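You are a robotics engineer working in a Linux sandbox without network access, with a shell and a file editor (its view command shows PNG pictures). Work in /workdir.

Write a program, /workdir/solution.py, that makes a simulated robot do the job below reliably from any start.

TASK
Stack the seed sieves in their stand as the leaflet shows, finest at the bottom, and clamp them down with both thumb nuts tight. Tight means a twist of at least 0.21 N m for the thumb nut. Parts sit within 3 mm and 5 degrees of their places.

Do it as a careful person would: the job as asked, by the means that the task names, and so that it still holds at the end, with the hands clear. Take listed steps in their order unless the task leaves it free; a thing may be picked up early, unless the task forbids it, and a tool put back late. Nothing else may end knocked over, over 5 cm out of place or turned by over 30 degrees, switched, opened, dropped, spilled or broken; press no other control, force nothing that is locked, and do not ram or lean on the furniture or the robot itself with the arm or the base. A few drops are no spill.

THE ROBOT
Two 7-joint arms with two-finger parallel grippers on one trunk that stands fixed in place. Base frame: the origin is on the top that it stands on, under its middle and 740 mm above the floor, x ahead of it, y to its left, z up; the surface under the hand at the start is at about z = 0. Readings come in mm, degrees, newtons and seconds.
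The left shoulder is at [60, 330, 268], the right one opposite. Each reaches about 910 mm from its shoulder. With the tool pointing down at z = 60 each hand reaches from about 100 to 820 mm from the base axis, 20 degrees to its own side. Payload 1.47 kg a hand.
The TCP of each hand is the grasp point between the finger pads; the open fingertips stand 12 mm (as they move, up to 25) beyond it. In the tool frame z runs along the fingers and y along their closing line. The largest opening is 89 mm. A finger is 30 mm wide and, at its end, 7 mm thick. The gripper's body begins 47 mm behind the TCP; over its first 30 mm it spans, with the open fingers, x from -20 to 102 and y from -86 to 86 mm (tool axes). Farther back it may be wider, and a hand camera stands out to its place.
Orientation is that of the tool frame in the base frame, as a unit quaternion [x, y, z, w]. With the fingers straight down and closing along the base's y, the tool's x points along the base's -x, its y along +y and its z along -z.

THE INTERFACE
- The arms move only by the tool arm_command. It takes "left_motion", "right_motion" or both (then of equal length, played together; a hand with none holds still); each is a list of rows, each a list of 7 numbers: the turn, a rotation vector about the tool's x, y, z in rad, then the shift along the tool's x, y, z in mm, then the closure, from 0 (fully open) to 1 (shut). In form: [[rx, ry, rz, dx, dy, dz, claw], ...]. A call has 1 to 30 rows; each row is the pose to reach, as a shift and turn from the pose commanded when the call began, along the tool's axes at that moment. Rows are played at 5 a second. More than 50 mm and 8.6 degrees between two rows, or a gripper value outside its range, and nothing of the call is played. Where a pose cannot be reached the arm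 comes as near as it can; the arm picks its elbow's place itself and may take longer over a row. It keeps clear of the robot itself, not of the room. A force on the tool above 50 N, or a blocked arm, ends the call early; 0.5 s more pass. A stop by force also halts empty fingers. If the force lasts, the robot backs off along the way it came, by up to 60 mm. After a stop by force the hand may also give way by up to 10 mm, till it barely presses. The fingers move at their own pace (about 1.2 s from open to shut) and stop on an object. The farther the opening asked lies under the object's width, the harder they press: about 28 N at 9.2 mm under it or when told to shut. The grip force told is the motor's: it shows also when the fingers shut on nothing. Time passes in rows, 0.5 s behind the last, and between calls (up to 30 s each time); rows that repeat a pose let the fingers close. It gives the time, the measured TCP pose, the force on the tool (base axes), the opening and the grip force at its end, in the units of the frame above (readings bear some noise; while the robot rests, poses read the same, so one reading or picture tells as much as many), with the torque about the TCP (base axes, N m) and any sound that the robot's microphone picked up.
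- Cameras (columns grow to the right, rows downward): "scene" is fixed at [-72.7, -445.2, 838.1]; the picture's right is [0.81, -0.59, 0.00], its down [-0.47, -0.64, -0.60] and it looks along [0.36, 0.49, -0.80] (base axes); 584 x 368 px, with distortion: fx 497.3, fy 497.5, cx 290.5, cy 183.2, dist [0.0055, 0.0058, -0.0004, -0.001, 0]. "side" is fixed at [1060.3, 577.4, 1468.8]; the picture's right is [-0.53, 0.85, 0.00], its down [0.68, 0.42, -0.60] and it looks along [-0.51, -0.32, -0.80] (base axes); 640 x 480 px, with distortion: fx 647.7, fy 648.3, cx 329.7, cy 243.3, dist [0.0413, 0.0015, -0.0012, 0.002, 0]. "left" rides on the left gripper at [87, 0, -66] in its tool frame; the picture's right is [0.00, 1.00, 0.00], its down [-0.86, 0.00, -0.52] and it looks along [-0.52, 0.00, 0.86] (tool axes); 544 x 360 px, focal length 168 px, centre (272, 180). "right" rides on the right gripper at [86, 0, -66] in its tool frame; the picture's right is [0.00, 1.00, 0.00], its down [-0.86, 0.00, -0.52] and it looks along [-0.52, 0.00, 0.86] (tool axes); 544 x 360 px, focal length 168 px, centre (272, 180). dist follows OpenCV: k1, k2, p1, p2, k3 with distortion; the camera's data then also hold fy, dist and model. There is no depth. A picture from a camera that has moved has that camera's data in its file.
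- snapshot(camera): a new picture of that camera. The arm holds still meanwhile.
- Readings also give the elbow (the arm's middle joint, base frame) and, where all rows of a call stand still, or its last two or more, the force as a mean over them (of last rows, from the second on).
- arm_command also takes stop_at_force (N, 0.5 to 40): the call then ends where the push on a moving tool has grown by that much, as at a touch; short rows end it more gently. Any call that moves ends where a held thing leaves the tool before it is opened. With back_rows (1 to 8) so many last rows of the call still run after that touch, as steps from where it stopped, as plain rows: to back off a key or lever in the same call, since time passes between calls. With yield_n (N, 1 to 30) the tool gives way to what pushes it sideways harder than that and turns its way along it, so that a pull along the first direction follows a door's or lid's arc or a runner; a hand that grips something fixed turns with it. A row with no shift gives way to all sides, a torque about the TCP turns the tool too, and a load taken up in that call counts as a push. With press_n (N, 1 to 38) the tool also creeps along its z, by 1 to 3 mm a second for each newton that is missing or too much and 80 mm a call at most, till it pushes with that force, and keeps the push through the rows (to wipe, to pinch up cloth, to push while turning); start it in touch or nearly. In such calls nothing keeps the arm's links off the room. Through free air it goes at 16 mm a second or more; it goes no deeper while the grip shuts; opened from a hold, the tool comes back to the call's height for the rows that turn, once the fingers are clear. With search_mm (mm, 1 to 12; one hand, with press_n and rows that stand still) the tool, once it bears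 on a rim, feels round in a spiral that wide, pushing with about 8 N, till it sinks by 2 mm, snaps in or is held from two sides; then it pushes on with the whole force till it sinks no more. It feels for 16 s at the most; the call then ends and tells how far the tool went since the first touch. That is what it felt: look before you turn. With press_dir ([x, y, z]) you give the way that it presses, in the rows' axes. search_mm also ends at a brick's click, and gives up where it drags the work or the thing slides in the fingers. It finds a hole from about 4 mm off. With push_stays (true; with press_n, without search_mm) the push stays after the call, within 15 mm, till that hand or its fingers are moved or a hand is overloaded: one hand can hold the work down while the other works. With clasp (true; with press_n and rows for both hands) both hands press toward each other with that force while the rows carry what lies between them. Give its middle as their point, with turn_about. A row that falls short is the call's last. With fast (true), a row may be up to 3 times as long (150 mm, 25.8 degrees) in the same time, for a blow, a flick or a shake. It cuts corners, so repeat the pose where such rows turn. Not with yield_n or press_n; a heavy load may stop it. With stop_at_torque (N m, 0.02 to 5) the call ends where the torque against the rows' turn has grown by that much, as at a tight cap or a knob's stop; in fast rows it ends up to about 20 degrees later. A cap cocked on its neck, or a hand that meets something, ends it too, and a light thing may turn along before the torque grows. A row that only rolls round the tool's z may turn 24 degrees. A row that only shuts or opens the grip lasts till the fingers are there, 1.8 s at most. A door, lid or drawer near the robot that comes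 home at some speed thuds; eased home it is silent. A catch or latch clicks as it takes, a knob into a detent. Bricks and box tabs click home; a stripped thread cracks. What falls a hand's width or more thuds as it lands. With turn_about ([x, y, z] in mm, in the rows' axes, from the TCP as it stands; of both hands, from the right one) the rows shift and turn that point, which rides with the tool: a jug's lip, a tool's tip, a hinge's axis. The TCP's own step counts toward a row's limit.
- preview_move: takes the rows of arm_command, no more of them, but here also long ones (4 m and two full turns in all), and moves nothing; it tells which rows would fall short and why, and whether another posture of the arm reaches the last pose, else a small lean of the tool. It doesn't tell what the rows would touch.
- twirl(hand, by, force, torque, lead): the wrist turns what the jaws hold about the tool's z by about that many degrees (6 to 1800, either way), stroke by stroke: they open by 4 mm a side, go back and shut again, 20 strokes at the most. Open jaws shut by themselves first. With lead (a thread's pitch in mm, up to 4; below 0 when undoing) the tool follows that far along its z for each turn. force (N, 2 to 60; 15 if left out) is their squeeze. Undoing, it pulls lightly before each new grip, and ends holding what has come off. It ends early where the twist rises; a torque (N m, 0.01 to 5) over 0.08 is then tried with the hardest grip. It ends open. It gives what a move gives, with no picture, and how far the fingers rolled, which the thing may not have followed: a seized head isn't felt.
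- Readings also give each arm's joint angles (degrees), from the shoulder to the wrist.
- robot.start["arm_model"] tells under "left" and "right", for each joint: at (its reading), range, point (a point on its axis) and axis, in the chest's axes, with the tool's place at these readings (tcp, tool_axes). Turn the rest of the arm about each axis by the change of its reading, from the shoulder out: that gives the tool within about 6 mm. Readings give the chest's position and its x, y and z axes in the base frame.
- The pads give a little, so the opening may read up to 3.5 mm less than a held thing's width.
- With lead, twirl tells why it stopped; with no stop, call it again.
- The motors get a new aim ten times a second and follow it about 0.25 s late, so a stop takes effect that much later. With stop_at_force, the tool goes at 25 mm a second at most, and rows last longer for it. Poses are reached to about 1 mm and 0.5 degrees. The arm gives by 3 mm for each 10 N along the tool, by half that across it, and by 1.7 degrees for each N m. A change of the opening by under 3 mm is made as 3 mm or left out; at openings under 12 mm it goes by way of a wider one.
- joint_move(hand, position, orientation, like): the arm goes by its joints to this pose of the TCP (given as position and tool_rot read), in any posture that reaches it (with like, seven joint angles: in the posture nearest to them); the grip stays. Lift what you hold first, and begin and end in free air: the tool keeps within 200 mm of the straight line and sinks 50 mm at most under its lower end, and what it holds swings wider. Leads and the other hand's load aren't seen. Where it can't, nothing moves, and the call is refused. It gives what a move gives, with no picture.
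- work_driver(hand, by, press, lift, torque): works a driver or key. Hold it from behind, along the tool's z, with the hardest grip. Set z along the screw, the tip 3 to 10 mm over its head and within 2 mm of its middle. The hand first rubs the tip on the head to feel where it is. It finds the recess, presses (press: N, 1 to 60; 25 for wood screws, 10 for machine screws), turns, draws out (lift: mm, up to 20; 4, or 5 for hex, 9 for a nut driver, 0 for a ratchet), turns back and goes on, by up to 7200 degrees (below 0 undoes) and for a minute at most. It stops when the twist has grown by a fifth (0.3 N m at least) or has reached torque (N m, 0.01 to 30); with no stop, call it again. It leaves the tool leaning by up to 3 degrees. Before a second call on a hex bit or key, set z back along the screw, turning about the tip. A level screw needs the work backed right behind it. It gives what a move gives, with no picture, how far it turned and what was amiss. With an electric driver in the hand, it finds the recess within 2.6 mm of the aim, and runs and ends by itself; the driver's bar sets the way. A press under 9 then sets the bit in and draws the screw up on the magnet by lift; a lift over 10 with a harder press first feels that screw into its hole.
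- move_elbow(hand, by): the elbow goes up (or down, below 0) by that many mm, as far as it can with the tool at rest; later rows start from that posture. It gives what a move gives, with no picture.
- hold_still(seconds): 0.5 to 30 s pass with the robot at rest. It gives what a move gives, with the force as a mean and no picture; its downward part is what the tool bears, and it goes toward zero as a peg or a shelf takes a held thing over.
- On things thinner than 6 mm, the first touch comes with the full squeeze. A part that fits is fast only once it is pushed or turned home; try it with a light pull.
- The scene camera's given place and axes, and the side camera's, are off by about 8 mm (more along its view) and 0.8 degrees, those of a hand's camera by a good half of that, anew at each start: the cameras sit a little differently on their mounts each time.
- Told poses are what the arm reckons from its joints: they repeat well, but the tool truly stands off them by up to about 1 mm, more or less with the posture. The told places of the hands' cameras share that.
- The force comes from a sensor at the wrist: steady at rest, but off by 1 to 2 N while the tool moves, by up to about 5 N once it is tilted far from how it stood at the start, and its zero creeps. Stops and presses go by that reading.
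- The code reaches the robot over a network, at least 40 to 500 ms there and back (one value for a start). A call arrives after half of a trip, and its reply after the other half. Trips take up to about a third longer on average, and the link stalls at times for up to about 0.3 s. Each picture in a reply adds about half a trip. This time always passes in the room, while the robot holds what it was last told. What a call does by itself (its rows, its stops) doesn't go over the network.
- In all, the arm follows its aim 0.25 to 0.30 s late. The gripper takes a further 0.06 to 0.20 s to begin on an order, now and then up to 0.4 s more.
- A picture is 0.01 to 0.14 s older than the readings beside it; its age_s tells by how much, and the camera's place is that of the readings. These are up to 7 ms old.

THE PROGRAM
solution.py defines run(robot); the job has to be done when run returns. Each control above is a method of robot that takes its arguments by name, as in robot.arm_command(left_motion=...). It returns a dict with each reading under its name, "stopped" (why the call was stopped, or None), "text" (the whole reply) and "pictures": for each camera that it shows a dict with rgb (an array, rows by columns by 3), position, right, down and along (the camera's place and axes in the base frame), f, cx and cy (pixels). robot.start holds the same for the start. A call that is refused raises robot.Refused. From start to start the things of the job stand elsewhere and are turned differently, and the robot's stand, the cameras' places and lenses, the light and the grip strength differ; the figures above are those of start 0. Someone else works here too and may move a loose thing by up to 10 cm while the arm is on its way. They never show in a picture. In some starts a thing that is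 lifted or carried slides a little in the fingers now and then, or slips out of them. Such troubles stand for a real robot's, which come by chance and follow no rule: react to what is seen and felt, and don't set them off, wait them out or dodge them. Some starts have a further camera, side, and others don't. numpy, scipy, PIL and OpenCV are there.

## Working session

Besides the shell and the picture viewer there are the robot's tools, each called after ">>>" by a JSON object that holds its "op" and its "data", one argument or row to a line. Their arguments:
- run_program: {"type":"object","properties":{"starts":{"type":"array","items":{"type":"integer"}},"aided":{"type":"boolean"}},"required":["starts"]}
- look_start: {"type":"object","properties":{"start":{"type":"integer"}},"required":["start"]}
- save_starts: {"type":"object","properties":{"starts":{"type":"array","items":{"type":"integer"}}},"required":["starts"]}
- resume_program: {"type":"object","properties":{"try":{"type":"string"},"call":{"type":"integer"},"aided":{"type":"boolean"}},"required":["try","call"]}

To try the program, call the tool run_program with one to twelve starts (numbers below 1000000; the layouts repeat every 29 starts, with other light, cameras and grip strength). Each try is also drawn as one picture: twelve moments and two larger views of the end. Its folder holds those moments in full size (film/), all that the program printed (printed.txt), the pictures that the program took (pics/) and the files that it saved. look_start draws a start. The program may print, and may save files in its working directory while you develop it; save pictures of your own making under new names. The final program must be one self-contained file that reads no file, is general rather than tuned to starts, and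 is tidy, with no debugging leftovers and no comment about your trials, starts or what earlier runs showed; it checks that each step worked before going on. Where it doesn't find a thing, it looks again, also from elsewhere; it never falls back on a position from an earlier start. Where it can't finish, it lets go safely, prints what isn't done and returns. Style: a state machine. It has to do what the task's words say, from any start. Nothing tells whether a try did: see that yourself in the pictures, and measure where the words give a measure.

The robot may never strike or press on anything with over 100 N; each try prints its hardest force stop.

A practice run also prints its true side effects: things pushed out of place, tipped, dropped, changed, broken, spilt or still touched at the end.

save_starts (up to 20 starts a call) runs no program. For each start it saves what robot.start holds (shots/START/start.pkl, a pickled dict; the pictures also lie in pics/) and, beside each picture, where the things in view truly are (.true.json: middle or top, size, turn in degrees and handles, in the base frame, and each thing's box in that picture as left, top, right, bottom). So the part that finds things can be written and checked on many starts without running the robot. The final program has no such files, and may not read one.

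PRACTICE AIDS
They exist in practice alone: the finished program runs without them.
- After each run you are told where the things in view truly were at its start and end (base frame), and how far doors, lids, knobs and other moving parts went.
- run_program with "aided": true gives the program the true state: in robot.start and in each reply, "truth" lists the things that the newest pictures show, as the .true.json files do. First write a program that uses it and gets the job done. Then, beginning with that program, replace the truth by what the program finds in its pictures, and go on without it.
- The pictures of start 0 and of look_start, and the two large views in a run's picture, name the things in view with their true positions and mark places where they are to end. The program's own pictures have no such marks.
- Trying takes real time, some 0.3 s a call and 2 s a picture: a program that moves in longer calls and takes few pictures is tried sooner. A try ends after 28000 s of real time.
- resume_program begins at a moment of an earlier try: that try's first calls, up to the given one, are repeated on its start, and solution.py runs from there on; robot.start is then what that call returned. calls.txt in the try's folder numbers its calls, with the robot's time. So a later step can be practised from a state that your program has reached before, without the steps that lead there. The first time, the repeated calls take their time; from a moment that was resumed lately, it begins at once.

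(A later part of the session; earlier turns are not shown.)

```bash
cd /workdir/dev; wc -l vis.py arm.py job.py tail.py; cat build.sh; cat job.py
```

```text
  295 vis.py
  207 arm.py
  522 job.py
   87 tail.py
 1111 total
#!/bin/bash
# build.sh [RUN CALL [EXPFILE]]
cd /workdir/dev && cat vis.py arm.py job.py tail.py > ../solution.py
if [ -n "$1" ]; then python3 - "$1" "$2" >> ../solution.py <<'P'
import sys,pickle,base64
s=pickle.load(open(f'../runs/{sys.argv[1]}/states.pkl','rb')); c=int(sys.argv[2])
print('_RESUME =',repr(base64.b64encode(pickle.dumps((c,s[c])))))
P
fi
if [ -n "$3" ]; then cat $3 >> ../solution.py; fi
python3 -m py_compile ../solution.py


# ---------------------------------------------------------------- the job

ORDER = ("pan", "blue", "green", "yellow", "red", "lid", "bar", "nut", "nut")
# Height of each part's foot in the finished stack, and of the nut's once it has slipped over the rod's end.
SEAT = dict(pan=16, blue=46, green=76, yellow=106, red=136, lid=166, bar=176, nut=190)
NUT_ENTRY = 197.2
PITCH = 1.25
HOVER = 232.0
TIGHT, LEAST_TWIST = 0.33, 0.27
# Width between the pads, opening on the way there, TCP over the part's foot, pads' middle over it.
GRIPS = {kind: (78, 89, 28, 24) for kind in SIEVES + ("pan",)}
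GRIPS.update(lid=(18, 44, 37, 24), bar=(32, 54, 27, 9), nut=(31, 54, 30, 14))
LEAST_SCORE = dict(pan=0.8, lid=0.72, bar=0.8, nut=0.82, stand=0.7, leaflet=0.75)
STATIONS = [[(0, 340, 350, 140), (-40, 220, 350, 130)],
            [(-45, 400, 350, 60), (-15, 480, 380, 0), (35, 400, 350, 0)],
            [(70, 260, 330, 130), (-80, 260, 350, -130), (-50, 560, 380, 0)]]
MOST_TROUBLES = 25


def apart(a, b):
    return float(np.linalg.norm(a.p[:2] - b.p[:2]))


def on_bench(kind):
    """The slack of a thing that stands on the bench."""
    return [20, 20, 0, 0, 0, 10 if kind in ("bar", "stand", "leaflet") else 0]


def alike(a, b):
    return np.linalg.norm(a.p - b.p) < 8 and np.linalg.norm(a.R - b.R) < 0.2


class Part:
    def __init__(self, kind, pose):
        self.kind, self.pose = kind, pose


class Job:
    """The state machine: each state is a method that gives the next state."""

    def __init__(self, robot):
        self.robot = robot
        self.arms = [Arm(robot, "left"), Arm(robot, "right")]
        self.stand = self.leaflet = None
        self.loose, self.tried = [], []
        self.done = 0
        self.rods = [1, -1]
        self.part = self.grasp = self.grip = None
        self.troubles = self.passes = 0
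        self.tight = False

    def run(self, state=None):
        state = state or self.start
        while state:
            mark(self, state)  # DEBUG
            try:
                state = state()
            except (Trouble, self.robot.Refused) as trouble:
                print(f"{state.__name__} ({self.kind}): {trouble}")
                log("  TROUBLE", trouble)  # DEBUG
                self.troubles += 1
                state = self.recover if self.troubles <= MOST_TROUBLES else self.give_up

    # ------------------------------------------------------------ what is known of the bench

    @property
    def kind(self):
        return ORDER[min(self.done, len(ORDER) - 1)]

    def place(self, height):
        """Where the part that is next belongs, with its foot at the height."""
        return self.stand @ Pose([self.rods[0] * ROD_SPAN if self.kind == "nut" else 0, 0, height])

    def stack_top(self):
        return min(SEAT[self.kind] + 6, SEAT["bar"]) if self.done else SEAT["pan"]

    def obstacles(self, but=None):
        things = [(part.pose, BODIES[part.kind]) for part in self.loose if part is not but]
        things += [(self.stand @ Pose([side * ROD_SPAN, 0, 0]), (0, 0, 5, ROD_TOP)) for side in (1, -1)]
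        things += [(self.stand, (85, 60, 0, 16)), (self.stand, (0, 0, 40, self.stack_top()))]
        if self.kind == "nut":
            things.append((self.stand, (73, 17, 0, ROD_TOP + 23)))
        if self.leaflet:
            for k in range(10):
                depth = (193 - 16.5 * k) / 2
                things.append((self.leaflet @ Pose([193 - depth, 0, 0]), (depth, 210, 0, 26.5 * (k + 1))))
        return things

    def find(self, views, kind, avoid=()):
        """The best place in the views that shows such a thing, away from the poses to avoid."""
        for score, pose in candidates(views, kind):
            if score < LEAST_SCORE.get(kind, 0.58):
                break
            if all(apart(pose, other) > 30 for other in avoid):
                nearest = sorted(views, key=lambda view: apart(view.camera(), pose) / view.camera().p[2])
                nearest = [view for view in nearest if view.sees(pose.p)][:4]
                pose, agreed = fit(nearest, kind, pose, on_bench(kind), (8, 5, 3, 2)) if nearest else (pose, 0)
                log("  found", kind, pose.p, pose.yaw, score, agreed)  # DEBUG
                if agreed > 0.35:
                    return pose
        return None

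    def find_missing(self, views):
        """Adds to the loose parts those that the views show, and tells whether all are known now."""
        wanted = ORDER[self.done:]
        for view in views:
            self.hide_stack(view)
        for kind in sorted(wanted, key=lambda name: name == "pan"):
            if sum(part.kind == kind for part in self.loose) < wanted.count(kind):
                pose = self.find(views, kind, [part.pose for part in self.loose] + [self.stand])
                if pose:
                    self.loose.append(Part(kind, pose))
        return len(self.loose) == len(wanted)

    def watch_neighbours(self, view):
        """Follows the things near the hand that have been moved, and tells whether there were any."""
        moved = False
        self.hide_stack(view)
        for part in self.loose:
            if part is not self.part and apart(part.pose, view.tool) < 260 and view.sees(part.pose.p):
                pose, agreed = fit([view], part.kind, part.pose, on_bench(part.kind))
                if agreed < 0.4:
                    pose = self.find([view], part.kind, [other.pose for other in self.loose if other is not part])
                if pose and 10 < apart(pose, part.pose) < 130:
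                    log("  MOVED", part.kind, part.pose.p, pose.p)  # DEBUG
                    part.pose, moved = pose, True
        return moved

    def hide_stack(self, view):
        view.hide(self.stand(stacked(circle(41, 16), circle(41, self.stack_top() + 4))))
        if self.kind == "nut":
            view.hide(self.stand(stacked(rectangle(73, 17, SEAT["bar"]), rectangle(73, 17, ROD_TOP + 15))))

    def see_stand(self, views):
        """Measures the stand anew, past the stack and the held part."""
        for view in views:
            self.hide_stack(view)
            view.hide((view.tool @ self.grip)(stacked(OUTLINES[self.kind][0][0], circle(BODIES[self.kind][2], 0))))
        pose, agreed = fit(views, "stand", self.stand, [5, 5, 0, 0, 0, 2], (6, 3, 2))
        if self.kind != "nut":
            pose = fit(views, "stand with rods", pose, [5, 5, 0, 0, 0, 2], (3, 2, 2))[0]
        log("  stand", pose.p, pose.yaw, agreed)  # DEBUG
        if agreed < 0.7:
            raise Trouble("the stand is not where it was")
        self.stand = pose

    def use(self, arm):
        for other in self.arms:
            if other is not arm:
                other.park()
        self.arm = arm

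    def askew(self, point, twist=30):
        """A tool pose at the point, near the twist, so turned that the hand passes between the rods."""
        poses = [pointing_down(point, self.stand.yaw + off) for off in (32, -32, 148, -148)]
        return min(poses, key=lambda pose: abs(self.arm.polar(pose)[3] - twist))

    def look_round(self, stations):
        views = []
        for arm in sorted(self.arms, key=lambda arm: arm is not self.arm):
            self.use(arm)
            for station in stations:
                arm.travel(arm.at(*station))
                views.append(arm.look())
        return views

    # ------------------------------------------------------------ states: looking

    def start(self):
        for arm in self.arms:
            arm.rise(350)
        for arm in self.arms:
            arm.park()
        return self.survey

    def survey(self):
        """Finds the stand, the leaflet and all parts that are still loose, from more places if need be."""
        views = []
        for stations in STATIONS:
            views += self.look_round(stations)
            stand = self.find(views, "stand")
            if stand:
                self.stand, self.loose = stand, []
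                for arm in sorted(self.arms, key=lambda arm: arm is not self.arm):
                    if not arm.calibrated:
                        views += self.calibrate(arm)
                self.leaflet = self.leaflet or self.find(views, "leaflet")
                if self.find_missing(views):
                    return self.choose
        if stand and any(part.kind == self.kind for part in self.loose):
            return self.choose
        print(f"not found: {self.kind if stand else 'stand'}")
        return self.give_up

    def calibrate(self, arm):
        """Finds how a camera truly sits on its hand, from views of the stand all round."""
        self.use(arm)
        views = []
        bearing, radius = arm.polar(self.stand)[:2]
        for twist in (130, 45, -40, -125):
            arm.travel(arm.at(bearing, radius, 280, twist))
            views.append(arm.look())
        slack = [5, 5, 5, 0.5, 0.5, 0.5]
        stand = fit(views, "stand", self.stand, on_bench("stand"), (10, 6, 3, 2), slack + [0, 0])[0]
        stand, agreed = fit(views, "stand with rods", stand, on_bench("stand"), (7, 4, 3, 2, 2), slack + [0.2, 0.2])
        log("  mount", arm.mount, stand.p, stand.yaw, agreed)  # DEBUG
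        if agreed < 0.75:
            arm.mount[:] = 0
            raise Trouble("the views of the stand disagree")
        self.stand, arm.calibrated = stand, True
        return views

    # ------------------------------------------------------------ states: fetching a part

    def grasps(self, part):
        """The grasps that keep the hand clear, best first, as (arm, tool pose)."""
        width, opening, height, middle = GRIPS[part.kind]
        hand, obstacles = hand_points(opening), self.obstacles(but=part)
        yaws = part.pose.yaw + (np.array([0, 180]) if part.kind == "bar" else np.arange(0, 360, 6))
        alongs = (0, -20, 20, -40, 40) if part.kind == "bar" else (0,)
        floor = part.pose.p[2] + min(height - fingertip(width), 12)
        for leans, reach in (([0], 580), ([-15, 15], 580), ([-22, 22], 580), ([-30, 30], 580), ([0, 15, 30], 760)):
            options = []
            for yaw, lean, along in product(yaws, leans, alongs):
                pose = backed(pointing_down(part.pose([along, 0, middle]), yaw, lean), height - middle)
                lowest = pose([[x, 0, fingertip(width)] for x in (-15, 15)])[:, 2].min()
                pose = shifted(pose, [0, 0, max(0, floor - lowest)])
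                way = (0, 40, 80, 130, 190) if lean else (0,)
                gap = clearance(stacked(*[backed(pose, distance)(hand) for distance in way]), obstacles)
                for arm in self.arms:
                    _, radius, _, twist, _ = arm.polar(pose)
                    if gap > 3 and abs(twist) < 140 and (90 if lean else 170) < radius < reach:
                        cost = 4 * max(0, 20 - gap) + 0.1 * abs(twist - 30) + 0.15 * radius + 2 * abs(along)
                        options.append((cost, arm, pose))
            for _, arm, pose in sorted(options, key=lambda option: option[0])[:24]:
                yield arm, pose

    def choose(self):
        for arm in self.arms:
            arm.park()
        if self.done == len(ORDER):
            return self.tighten
        parts = [part for part in self.loose if part.kind == self.kind]
        if not parts:
            return self.survey
        for self.part in parts:
            for arm, pose in self.grasps(self.part):
                if arm.can_fetch(pose) and not any(alike(pose, tried) for tried in self.tried):
                    self.tried.append(pose)
                    self.arm, self.grasp = arm, pose
                    log("  grasp", self.kind, arm.name, arm.polar(pose))  # DEBUG
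                    return self.approach
        print(f"no room to grasp: {self.kind}")
        return self.give_up

    def follow_part(self, views):
        """Adds a view, corrects the part's place and the grasp by it, and tells whether the part has stayed."""
        part = self.part
        views.append(self.arm.look())
        pose, agreed = fit(views[-1:], part.kind, part.pose, on_bench(part.kind))
        log("  seen", pose.p, pose.yaw, agreed)  # DEBUG
        if agreed < 0.4 or apart(pose, part.pose) > (3.5 if len(views) > 1 else 10):
            return False
        pose = fit(views, part.kind, pose, on_bench(part.kind), (2, 2))[0]
        self.grasp, part.pose = pose @ part.pose.inverse() @ self.grasp, pose
        return True

    def approach(self):
        arm, views = self.arm, []
        arm.claw = 1 - GRIPS[self.kind][1] / 89
        arm.travel(above(self.grasp))
        if not self.follow_part(views):
            return self.look_again
        if self.watch_neighbours(views[0]):
            return self.choose
        arm.go(backed(self.grasp, 60))
        if not self.follow_part(views):
            return self.look_again
        arm.settle(backed(self.grasp, 45), 0.6 if self.kind == "nut" else 1.0)
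        if arm.feel(self.grasp, 6, 5) or not self.follow_part(views):
            return self.look_again
        return self.take

    def look_again(self):
        """The part is not where it was: looks for it from above."""
        self.arm.rise()
        self.loose.remove(self.part)
        view = self.arm.look()
        self.watch_neighbours(view)
        self.find_missing([view])
        self.troubles += 1
        return self.choose if self.troubles <= MOST_TROUBLES else self.give_up

    def take(self):
        arm, part = self.arm, self.part
        arm.jaws(0)
        if abs(arm.opening - GRIPS[part.kind][0]) > 4:
            raise Trouble(f"the fingers shut to {arm.opening:.0f} mm")
        view = arm.look()
        upright = Pose(part.pose.p, spin(view.tool.yaw + 180 * round((part.pose.yaw - view.tool.yaw) / 180)
                                         if part.kind == "bar" else view.tool.yaw))
        self.grip = view.tool.inverse() @ upright
        self.grip.p[1] = 0
        log("  grip", self.grip.p, arm.opening)  # DEBUG
        self.loose.remove(part)
        self.tried = []
        arm.rise()
        self.see_held(arm.look())
        return self.move_aside if self.grasp.tilt > 1 else self.carry

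    def see_held(self, view):
        """Measures how the part sits in the fingers, and tells whether that will do for setting it in place."""
        kind, held = self.kind, view.tool @ self.grip
        slack = dict(bar=[8, 1, 8, 0, 4, 1], nut=[0.5, 0.5, 8, 0, 0, 0]).get(kind, [8, 1, 8, 0, 4, 0])
        pose, agreed = fit([view], kind, held, slack, (5, 3, 2))
        if agreed < 0.8:
            fits = [fit([view], kind, shifted(held, [0, 0, -drop]), slack, (6, 4, 3, 2)) for drop in range(0, 21, 4)]
            pose, agreed = max(fits, key=lambda result: result[1])
        seen = view.tool.inverse() @ pose
        log("  held", seen.p - self.grip.p, seen.tilt, agreed, self.arm.opening)  # DEBUG
        if agreed < 0.5 or abs(self.arm.opening - GRIPS[kind][0]) > 4:
            return False
        if kind == "bar" or np.linalg.norm(seen.p - self.grip.p) > (1.2 if kind == "nut" else 2.2):
            self.grip = seen
        return seen.tilt < 4 and seen.p[2] < GRIPS[kind][2] + 14

    def move_aside(self):
        """Sets the held part down on a clear spot, to take it anew."""
        arm, part, obstacles = self.arm, self.part, self.obstacles()
        _, _, _, twist, lean = arm.polar(arm.pose)
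        spots = [arm.at(bearing, radius, self.grasp.p[2] - part.pose.p[2], twist, lean)
                 for bearing in range(-60, 21, 8) for radius in range(250, 451, 25)]
        spots = [spot for spot in spots if abs(spot.p[1]) < 440 and spot.p[0] > 180]
        spot = max(spots, key=lambda spot: min(clearance(spot.p[None] * [1, 1, 0], obstacles), 130)
                   - 0.05 * apart(spot, arm.pose))
        arm.travel(shifted(spot, [0, 0, TRAVEL - spot.p[2]]))
        arm.go(shifted(spot, [0, 0, 45]))
        arm.feel(shifted(spot, [0, 0, -6]), 4, 2)
        pose = arm.pose @ self.grip
        part.pose = Pose([*pose.p[:2], 0], spin(pose.yaw))
        self.loose.append(part)
        self.let_go()
        arm.go(shifted(arm.pose, [0, 0, TRAVEL - arm.pose.p[2]]))
        return self.choose

    def let_go(self):
        self.arm.jaws(GRIPS[self.kind][1])
        self.grip = None
        self.arm.go(backed(self.arm.pose, 45))

    # ------------------------------------------------------------ states: stacking

    def holding(self, height):
        """The tool pose that holds the part over its place, with its foot at the height."""
        place = self.place(height)
        if self.kind == "bar":
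            poses = [place @ Pose([0, 0, 0], spin(off)) @ self.grip.inverse() for off in (0, 180)]
            return min(poses, key=lambda pose: abs(self.arm.polar(pose)[3] - 30))
        tool = self.askew(place.p, -90 * self.arm.side if self.kind == "nut" else 30)
        return shifted(tool, -tool.R @ self.grip.p)

    def carry(self):
        """Brings the part over the stand. For the rods, the stand is measured from two opposite sides."""
        arm, views = self.arm, []
        if self.done == ORDER.index("nut"):
            self.rods.sort(key=lambda side: np.linalg.norm(self.stand([side * ROD_SPAN, 0, 0])[:2] - arm.base))
        stations = [self.holding(HOVER)]
        if self.kind in ("bar", "nut"):
            last = self.askew(self.stand([0, 0, TRAVEL + 10]), -90 * arm.side)
            stations = [last.moved([0, 0, 0, 0, 0, 180]), last]
        for station in stations:
            arm.travel(station)
            views.append(arm.look())
            if not self.see_held(views[-1]):
                raise Trouble("the part has shifted in the fingers")
        self.see_stand(views)
        arm.travel(self.holding(HOVER))
        return self.seat

    def seat(self):
        """Lowers the part by feel. Where it lands on an edge, tries again a little way off, all round."""
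        arm, kind = self.arm, self.kind
        narrow = kind in ("bar", "nut")
        edge = ROD_TOP + 1 if narrow else SEAT[kind] + 6
        home, leeway = (NUT_ENTRY, 1.5) if kind == "nut" else (SEAT[kind], 3.2)
        arm.go(self.holding(edge + 22))
        for offset in stacked(np.zeros((2, 3)), circle(1.3, 0, n=6), circle(2.6, 0, n=9)):
            if not self.see_held(arm.look()):
                raise Trouble("the part has shifted in the fingers")
            arm.settle(shifted(self.holding(edge + 4), offset), 0.45 if narrow else 0.7)
            touched = arm.feel(shifted(self.holding(home - 4), offset), 3, 1 if kind == "nut" else 2)
            foot = (arm.pose @ self.grip).p
            log("  seat", kind, touched, self.place(0).inverse()(foot), arm.reading[arm.name + "_ft_force"])  # DEBUG
            if not touched:
                break
            if foot[2] < home + leeway and (kind != "nut" or self.thread_takes()):
                return self.run_down if kind == "nut" else self.check
            arm.go(backed(arm.pose, edge + 8 - foot[2]))
        raise Trouble("the part does not go into its place")

    def thread_takes(self):
        """Gives the held nut half a turn and tries it with a light pull."""
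        arm, start = self.arm, self.arm.pose
        turns = [start.moved([0, 0, PITCH * angle / 360, 0, 0, angle]) for angle in range(0, 181, 15)]
        arm.play(turns[1:], stop_at_torque=0.15)
        home = arm.pose
        fast = arm.feel(backed(home, 4), 4, 1)
        log("  pull", fast, home.p - start.p, arm.pose.p - home.p)  # DEBUG
        if fast:
            arm.go(home)
        else:
            arm.go(backed(home, 8))
            arm.travel(self.holding(ROD_TOP + 6))
        return fast

    def check(self):
        """Lets go and looks whether the part sits in its place; if not, it is taken again."""
        kind = self.kind
        self.let_go()
        view = self.arm.look()
        place = self.place(SEAT[kind])
        pose, agreed = fit([view], kind, place, [4, 4, 3, 2, 2, 2 * (kind == "bar")], (6, 3, 2, 2))
        off = (place.inverse() @ pose).p
        log("  check", off, pose.tilt, agreed)  # DEBUG
        if agreed < 0.5:
            raise Trouble("the part is not seen in its place")
        if np.hypot(*off[:2]) > 2.2 or off[2] > 3 or pose.tilt > 3.5:
            self.loose.append(Part(kind, pose))
            self.troubles += 1
        else:
            self.done += 1
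        return self.choose if self.troubles <= MOST_TROUBLES else self.give_up

    # ------------------------------------------------------------ states: clamping

    def twirl(self, by, **options):
        """Turns the nut between the fingers. Gives how far they rolled, and whether it came up tight."""
        rolled = 0.0
        while by - rolled >= 10:
            stopped = self.arm.call("twirl", hand=self.arm.name, by=round(min(by - rolled, 900)), lead=PITCH, **options)
            rolled += max(1.0, self.arm.reading["fingers rolled"])
            if stopped:
                slipped_at = re.search(r"at about ([\d.]+) N m", stopped)
                if not slipped_at and "twist" not in stopped:
                    raise Trouble(stopped)
                return rolled, float(slipped_at[1]) >= LEAST_TWIST if slipped_at else "asked" in stopped
        return rolled, False

    def see_nut(self, slack):
        """Where the nut is on its rod."""
        pose, agreed = fit([self.arm.look()], "nut", self.place(SEAT["nut"]), slack + [0, 0, 0], (8, 5, 3, 2))
        log("  nut", self.place(0).inverse()(pose.p), agreed)  # DEBUG
        if agreed < 0.4:
            raise Trouble("the nut is not seen on its rod")
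        return pose.p

    def reach_nut(self):
        """Brings the open fingers of the nearer hand round the nut on the rod."""
        arm = min(self.arms, key=lambda arm: np.linalg.norm(self.place(0).p[:2] - arm.base))
        self.use(arm)
        arm.park()
        arm.claw = 1 - GRIPS["nut"][1] / 89
        arm.travel(self.askew(self.place(TRAVEL + 10).p, -90 * arm.side))
        grasp = self.askew(self.see_nut([2, 2, 2]) + [0, 0, GRIPS["nut"][2]], -90 * arm.side)
        arm.settle(backed(grasp, 25), 0.7)
        if arm.feel(grasp, 6, 4):
            raise Trouble("the fingers met something over the nut")

    def run_down(self):
        """Screws the nut down till just short of the bar, which would tip under one nut alone."""
        height = NUT_ENTRY - PITCH / 2 if self.grip else self.see_nut([0.5, 0.5, 5])[2]
        self.grip = None
        self.twirl((height - SEAT["nut"] - 0.3) / PITCH * 360)
        self.let_go()
        if self.see_nut([0.5, 0.5, 5])[2] > SEAT["nut"] + 3.5:
            raise Trouble("the nut has not come down")
        self.done += 1
        self.rods.reverse()
        return self.choose

    def tighten(self):
        """Tightens the nuts alternately, till one is tight and the other then gives no more."""
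        self.passes += 1
        if self.passes > 16:
            return self.give_up
        self.reach_nut()
        other_tight, self.tight = self.tight, False
        rolled, self.tight = self.twirl(300, torque=TIGHT)
        self.let_go()
        self.see_nut([0.5, 0.5, 5])
        self.rods.reverse()
        return self.finish if other_tight and self.tight and rolled < 25 else self.choose

    def finish(self):
        self.arm.park()
        print("The sieves are stacked and both nuts are tight.")

    # ------------------------------------------------------------ states: when a step fails

    def recover(self):
        arm = self.arm
        if self.grip and arm.opening > 8:
            arm.rise()
            return self.move_aside
        self.grip = None
        if arm.pose.p[2] < TRAVEL - 3:
            arm.jaws(max(arm.opening, GRIPS[self.kind][1]))
        arm.park()
        return self.survey

    def give_up(self):
        left = ", ".join(ORDER[self.done:] + ("tightening the nuts",))
        print(f"Not done: {left}.")
        for arm in self.arms:
            arm.park()


def run(robot):
    Job(robot).run()
```

```bash
cd /workdir/dev; cat vis.py
```

```text
import re
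from itertools import product

import cv2
import numpy as np
from scipy.ndimage import map_coordinates
from scipy.spatial.transform import Rotation


def turn(vector):
    return Rotation.from_rotvec(vector).as_matrix()


def spin(degrees):
    return turn([0, 0, np.radians(degrees)])


class Pose:
    """A position (mm) and a rotation matrix."""

    def __init__(self, p, R=None):
        self.p = np.array(p, float)
        self.R = np.eye(3) if R is None else R

    def __call__(self, points):
        return np.asarray(points, float) @ self.R.T + self.p

    def __matmul__(self, other):
        return Pose(self(other.p), self.R @ other.R)

    def inverse(self):
        return Pose(-self.R.T @ self.p, self.R.T)

    def moved(self, step):
        """Shifted (mm) and turned (degrees) along its own axes."""
        return self @ Pose(step[:3], turn(np.radians(step[3:])))

    @property
    def yaw(self):
        return np.degrees(np.arctan2(self.R[1, 0], self.R[0, 0]))

    @property
    def tilt(self):
        return np.degrees(np.arccos(min(1.0, abs(self.R[2, 2]))))


def circle(radius, z, x=0.0, n=48):
    a = np.linspace(0, 2 * np.pi, n, endpoint=False)
    return np.column_stack([x + radius * np.cos(a), radius * np.sin(a), np.full(n, float(z))])


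def rectangle(a, b, z):
    return np.array([[a, b, z], [-a, b, z], [-a, -b, z], [a, -b, z]], float)


def stacked(*clouds):
    return np.vstack(clouds)


# Colours as log(R/G), log(B/G) against the wood of the bench.
HUES = {"wood": (0, 0), "grey": (-0.23, 0.26), "blue": (-0.67, 0.84), "green": (-0.94, -0.41),
        "yellow": (0.04, -1.1), "red": (0.9, 0.05), "stand": (-0.46, 0.10)}
# Mixes of R, G and B that are higher on a part than on what lies round it.
CONTRAST = {"blue": (-0.5, -0.5, 1), "green": (-0.6, 1, -0.4), "yellow": (0.5, 0.5, -1), "red": (1, -1, 0),
            "stand": (-1, 1, 0), "grey": (-1, 0, 1), "black": (-1, 0, 0.3), "bright": (0, -0.3, 1)}
SIEVES = ("blue", "green", "yellow", "red")
ROD_SPAN, ROD_TOP = 57.0, 200.0

# The outline of each thing: points that span a convex piece, the piece's contrast, and -1 for a hole.
OUTLINES = {kind: [(stacked(circle(39, 36), circle(39, 6)), kind, 1)] for kind in SIEVES}
OUTLINES.update(
    pan=[(circle(39, 36), "grey", 1)],
    lid=[(circle(39, 10), "grey", 1)],
    bar=[(rectangle(72, 16, 14), "grey", 1), (circle(4.8, 14, ROD_SPAN), "grey", -1),
         (circle(4.8, 14, -ROD_SPAN), "grey", -1), (circle(10.5, 14), "grey", -1)],
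    nut=[(stacked(circle(13.8, 23), circle(15.2, 21), circle(15.2, 7), circle(11, 0)), "black", 1)],
    leaflet=[(np.array([[0, 210, 0], [0, -210, 0], [165, -210, 265], [165, 210, 265]], float), "grey", 1)],
    stand=[(stacked(rectangle(84, 59, 16), rectangle(85, 60, 14), rectangle(85, 60, 1)), "stand", 1)],
    rods=[(stacked(circle(3.8, ROD_TOP - 1.4, x, 16), circle(4, ROD_TOP - 23.4, x, 16)), "bright", 1)
          for x in (ROD_SPAN, -ROD_SPAN)],
)
OUTLINES["stand with rods"] = OUTLINES["stand"] + OUTLINES["rods"]


def fingertip(opening):
    """How far the fingertips stand beyond the TCP."""
    return 25 - 13 * (min(opening, 89) / 89) ** 3


def camera_pose(picture):
    axes = np.column_stack([picture[k] for k in ("right", "down", "along")])
    return Pose(picture["position"], Rotation.from_matrix(axes).as_matrix())


class View:
    """One picture of a hand camera, with its colours sorted out.

    The mount corrects the camera's told place: a shift (mm) and a turn (degrees) along its own axes,
    then a tilt (degrees) of the whole hand about the base's x and y.
    """

    def __init__(self, picture, position, bracket, opening, mount):
        self.bracket, self.opening, self.mount = bracket, opening, mount
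        self.tool = Pose(position, camera_pose(picture).R @ bracket.R.T)
        self.focal = picture["f"]
        self.centre = np.array([picture["cx"], picture["cy"]]) - 0.5
        rgb = np.asarray(picture["rgb"], np.float32)
        soft = cv2.GaussianBlur(rgb, (0, 0), 0.7) + 2
        hue = np.log(soft[..., [0, 2]] / soft[..., 1:2])
        wood_hue = np.array([0.22, -0.23])
        for spread in (0.16, 0.1, 0.07):
            wood = np.linalg.norm(hue - wood_hue, axis=-1) < spread
            if wood.sum() > 500:
                wood_hue = np.median(hue[wood], axis=0)
        level = np.median(soft[..., 1][wood]) if wood.any() else 100.0
        self.rgb = rgb / (level * np.exp([wood_hue[0], 0, wood_hue[1]]))
        nearest = np.argmin([((hue - wood_hue - h) ** 2).sum(-1) for h in HUES.values()], axis=0)
        self.shows = {name: nearest == i for i, name in enumerate(HUES)}
        self.shows["dark"] = self.shows["grey"] & (soft[..., 1] < 0.86 * level)
        self.shows["light"] = self.shows["grey"] & (soft[..., 1] > 1.1 * level)
        self.open = np.ones(rgb.shape[:2], np.uint8)
        self.hide_gripper()

    def camera(self, mount=None):
        mount = self.mount if mount is None else mount
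        tool = Pose(self.tool.p, turn(np.radians([mount[6], mount[7], 0])) @ self.tool.R)
        return (tool @ self.bracket).moved(mount[:6])

    def project(self, points, mount=None):
        q = self.camera(mount).inverse()(points)
        return self.focal * q[..., :2] / np.maximum(q[..., 2:], 1.0) + self.centre

    def hide(self, points, margin=2):
        """Leaves out of all measurements the pixels that a convex body covers."""
        hull = cv2.convexHull(np.clip(self.project(points), -5000, 5000).astype(np.int32))
        cv2.fillConvexPoly(self.open, hull, 0)
        cv2.polylines(self.open, [hull], True, 0, 2 * margin + 1)

    def hide_gripper(self):
        half, tip = self.opening / 2, fingertip(self.opening)
        finger = [(half, tip), (half + 7, tip), (half, tip - 58), (half + 14, tip - 35), (half + 14, tip - 58)]
        link = [(half + 8, tip - 48), (half + 30, tip - 48), (half * 0.8 + 56, -60), (half * 0.4 + 8, -60)]
        for side in (1, -1):
            for piece in (finger, link):
                self.hide(self.tool([(x, side * y, z) for x in (-15, 17) for y, z in piece]))
        self.open[int(self.project(self.tool([25, 0, -47]))[1]) - 4:] = 0

    def sample(self, image, pixels, order=0):
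        return map_coordinates(image, [pixels[..., 1], pixels[..., 0]], order=order, cval=0)

    def sees(self, point):
        return bool(self.sample(self.open, self.project(point[None]))[0])

    def outline(self, cloud, pose):
        """Points along the outline of a convex piece, with their outward normals in the picture."""
        pixels = np.clip(self.project(pose(cloud)), -5000, 5000)
        hull = cv2.convexHull(pixels.astype(np.float32), returnPoints=False).ravel()
        points, normals = [], []
        for a, b in zip(hull, np.roll(hull, -1)):
            along = pixels[b] - pixels[a]
            length = np.hypot(*along) + 1e-9
            n = int(min(length, 600) / 3) + 1
            share = (np.arange(n)[:, None] + 0.5) / n
            points.append(cloud[a] + share * (cloud[b] - cloud[a]))
            normals.append(np.tile(np.array([along[1], -along[0]]) / length, (n, 1)))
        return np.vstack(points), np.vstack(normals)

    def edges(self, kind, pose, reach):
        """Pairs points of a thing's outline with the colour steps that lie within reach (px) of them.

        Gives the points, their normals, the steps' places along these, and how many points were in sight.
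        """
        steps = np.arange(-reach - 1, reach + 1.01, 0.5)
        pieces = []
        for cloud, contrast, sign in OUTLINES[kind]:
            points, normals = self.outline(cloud, pose)
            lines = self.project(pose(points))[:, None] + sign * steps[:, None] * normals[:, None]
            image = cv2.GaussianBlur(self.rgb @ np.array(CONTRAST[contrast], np.float32), (0, 0), 0.9)
            seen = self.sample(self.open, lines).all(axis=1)
            pieces.append((points[seen], sign * normals[seen], self.sample(image, lines[seen], order=1)))
        points, normals, profile = (np.vstack(arrays) for arrays in zip(*pieces))
        fall = profile[:, :-2] - profile[:, 2:]
        best = np.argmax(fall[:, 1:-1], axis=1) + 1
        before, peak, after = (fall[np.arange(len(best)), best + k] for k in (-1, 0, 1))
        found = (peak > 0.03) & (peak >= before) & (peak >= after)
        offset = steps[best + 1] + 0.25 * (before - after) / np.minimum(before - 2 * peak + after, -1e-6)
        goal = (self.project(pose(points)) * normals).sum(axis=1) + offset
        return points[found], normals[found], goal[found], len(points)


def fit(views, kind, pose, slack, reaches=(6, 3, 2), mount_slack=None):
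    """Moves a part's pose till its outline lies on the edges in the views.

    slack tells how freely each shift (mm) and turn (degrees) may change; with mount_slack the
    camera's mount is corrected as well. Gives the pose and the share of the outline that agrees.
    """
    slack = np.concatenate([slack, np.zeros(8) if mount_slack is None else mount_slack]).astype(float)
    free = np.flatnonzero(slack)
    mount = views[0].mount.copy()
    change = np.zeros(14)
    agreed = 0.0

    for reach in reaches:
        pairs = [view.edges(kind, pose.moved(change[:6]), reach) for view in views]
        if sum(len(pair[0]) for pair in pairs) < 8:
            return pose, 0.0

        def misses(c):
            at = pose.moved(c[:6])
            return np.concatenate([
                (view.project(at(points), None if mount_slack is None else mount + c[6:]) * normals).sum(axis=1) - goal
                for view, (points, normals, goal, _) in zip(views, pairs)])

        miss = misses(change)
        slope = np.column_stack([(misses(change + 0.05 * np.eye(14)[k]) - miss) / 0.05 for k in free])
        for scale in (0.5 * reach, 0.3 * reach, 0.2 * reach, 0.2 * reach):
            weight = 1 / (1 + (miss / scale) ** 2)
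            stiff = 1 / slack[free] ** 2
            change[free] -= np.linalg.solve((slope.T * weight) @ slope + np.diag(stiff),
                                            (slope.T * weight) @ miss + stiff * change[free])
            miss = misses(change)
        if mount_slack is not None:
            views[0].mount[:] = mount + change[6:]
        agreed = (np.abs(miss) < 1.0).sum() / max(20, sum(pair[3] for pair in pairs))
    fit.miss = miss  # DEBUG
    return pose.moved(change[:6]), agreed


# ---------------------------------------------------------------- finding things on the bench

CELL = 3.0
GRID_X, GRID_Y = np.meshgrid(np.arange(-60, 800, CELL), np.arange(-600, 600, CELL), indexing="ij")
ROBOT_FEET = [((60, 330), 63), ((60, -330), 63), ((0, 0), 50)]


def band(inner, outer):
    return lambda x, y: (np.hypot(x, y) >= inner) & (np.hypot(x, y) <= outer)


def frame(a, b, inner, outer):
    return lambda x, y: np.abs(np.maximum(np.abs(x) - a, np.abs(y) - b) - (inner + outer) / 2) <= (outer - inner) / 2


def strip(front, back, inner, outer):
    return lambda x, y: (x >= front) & (x <= back) & (np.abs(y) >= inner) & (np.abs(y) <= outer)


# Each thing from above: the height of its top, then the regions with the colour due and its weight.
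PATTERNS = {kind: (32, [(band(31, 38), kind, 1.0), (band(48, 58), "wood", 0.5)]) for kind in SIEVES}
PATTERNS.update(
    pan=(36, [(band(0, 36), "grey", 1.0), (band(44, 54), "wood", 1.0), (band(0, 9), "light", 0.1)]),
    lid=(10, [(band(22, 36), "light", 1.0), (band(44, 54), "wood", 1.0), (band(0, 9), "dark", 0.5)]),
    bar=(14, [(frame(72, 16, -9, -2), "light", 1.0), (frame(72, 16, 5, 13), "wood", 1.0)]),
    nut=(17, [(band(0, 13), "dark", 1.0), (band(24, 32), "wood", 1.0)]),
    stand=(16, [(frame(85, 60, -16, -3), "stand", 1.0), (frame(85, 60, 6, 16), "wood", 0.7)]),
    leaflet=(0, [(strip(8, 30, 0, 200), "grey", 1.0), (strip(-30, -8, 0, 200), "wood", 1.0),
                 (strip(-10, 15, 220, 238), "wood", 0.4)]),
)


def candidates(views, kind, count=4):
    """The places on the bench that look most like a thing, as (score, pose), best first."""
    height, regions = PATTERNS[kind]
    cells = np.stack([GRID_X, GRID_Y, np.full_like(GRID_X, height)], axis=-1)
    seen = np.zeros(GRID_X.shape, np.float32)
    sums = {colour: np.zeros_like(seen) for _, colour, _ in regions}
    for view in views:
        rays = cells - view.camera().p
        steepness = (rays[..., 2] ** 2 / (rays ** 2).sum(axis=-1)).astype(np.float32)
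        pixels = view.project(cells).astype(np.float32)
        weight = cv2.remap(view.open, pixels, None, cv2.INTER_NEAREST) * steepness ** 2 * (steepness > 0.25)
        seen += weight
        for colour in sums:
            sums[colour] += weight * cv2.remap(view.shows[colour].astype(np.float32), pixels, None, cv2.INTER_LINEAR)
    shares = {colour: np.where(seen > 0, total / np.maximum(seen, 1e-6), 0.3) for colour, total in sums.items()}

    size = 82 if kind == "leaflet" else 42
    u, v = np.meshgrid(*[np.arange(-size, size + 1) * CELL] * 2, indexing="ij")
    yaws = np.arange(-90, 90, 6) if kind in ("bar", "stand", "leaflet") else np.zeros(1)
    scores = np.zeros((len(yaws),) + seen.shape, np.float32)
    for score, yaw in zip(scores, np.radians(yaws)):
        x, y = u * np.cos(yaw) + v * np.sin(yaw), v * np.cos(yaw) - u * np.sin(yaw)
        for region, colour, weight in regions:
            kernel = region(x, y).astype(np.float32)
            score += weight * cv2.filter2D(shares[colour], -1, kernel / kernel.sum())
    best = scores.max(axis=0) / sum(weight for _, _, weight in regions)
    for (x, y), radius in ROBOT_FEET:
        best[np.hypot(GRID_X - x, GRID_Y - y) < radius + 12] = 0

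    found = []
    for _ in range(count):
        i, j = np.unravel_index(np.argmax(best), best.shape)
        found.append((float(best[i, j]), Pose([GRID_X[i, j], GRID_Y[i, j], 0], spin(yaws[scores[:, i, j].argmax()]))))
        best[np.hypot(GRID_X - GRID_X[i, j], GRID_Y - GRID_Y[i, j]) < (30 if kind == "nut" else 50)] = 0
    return found
```

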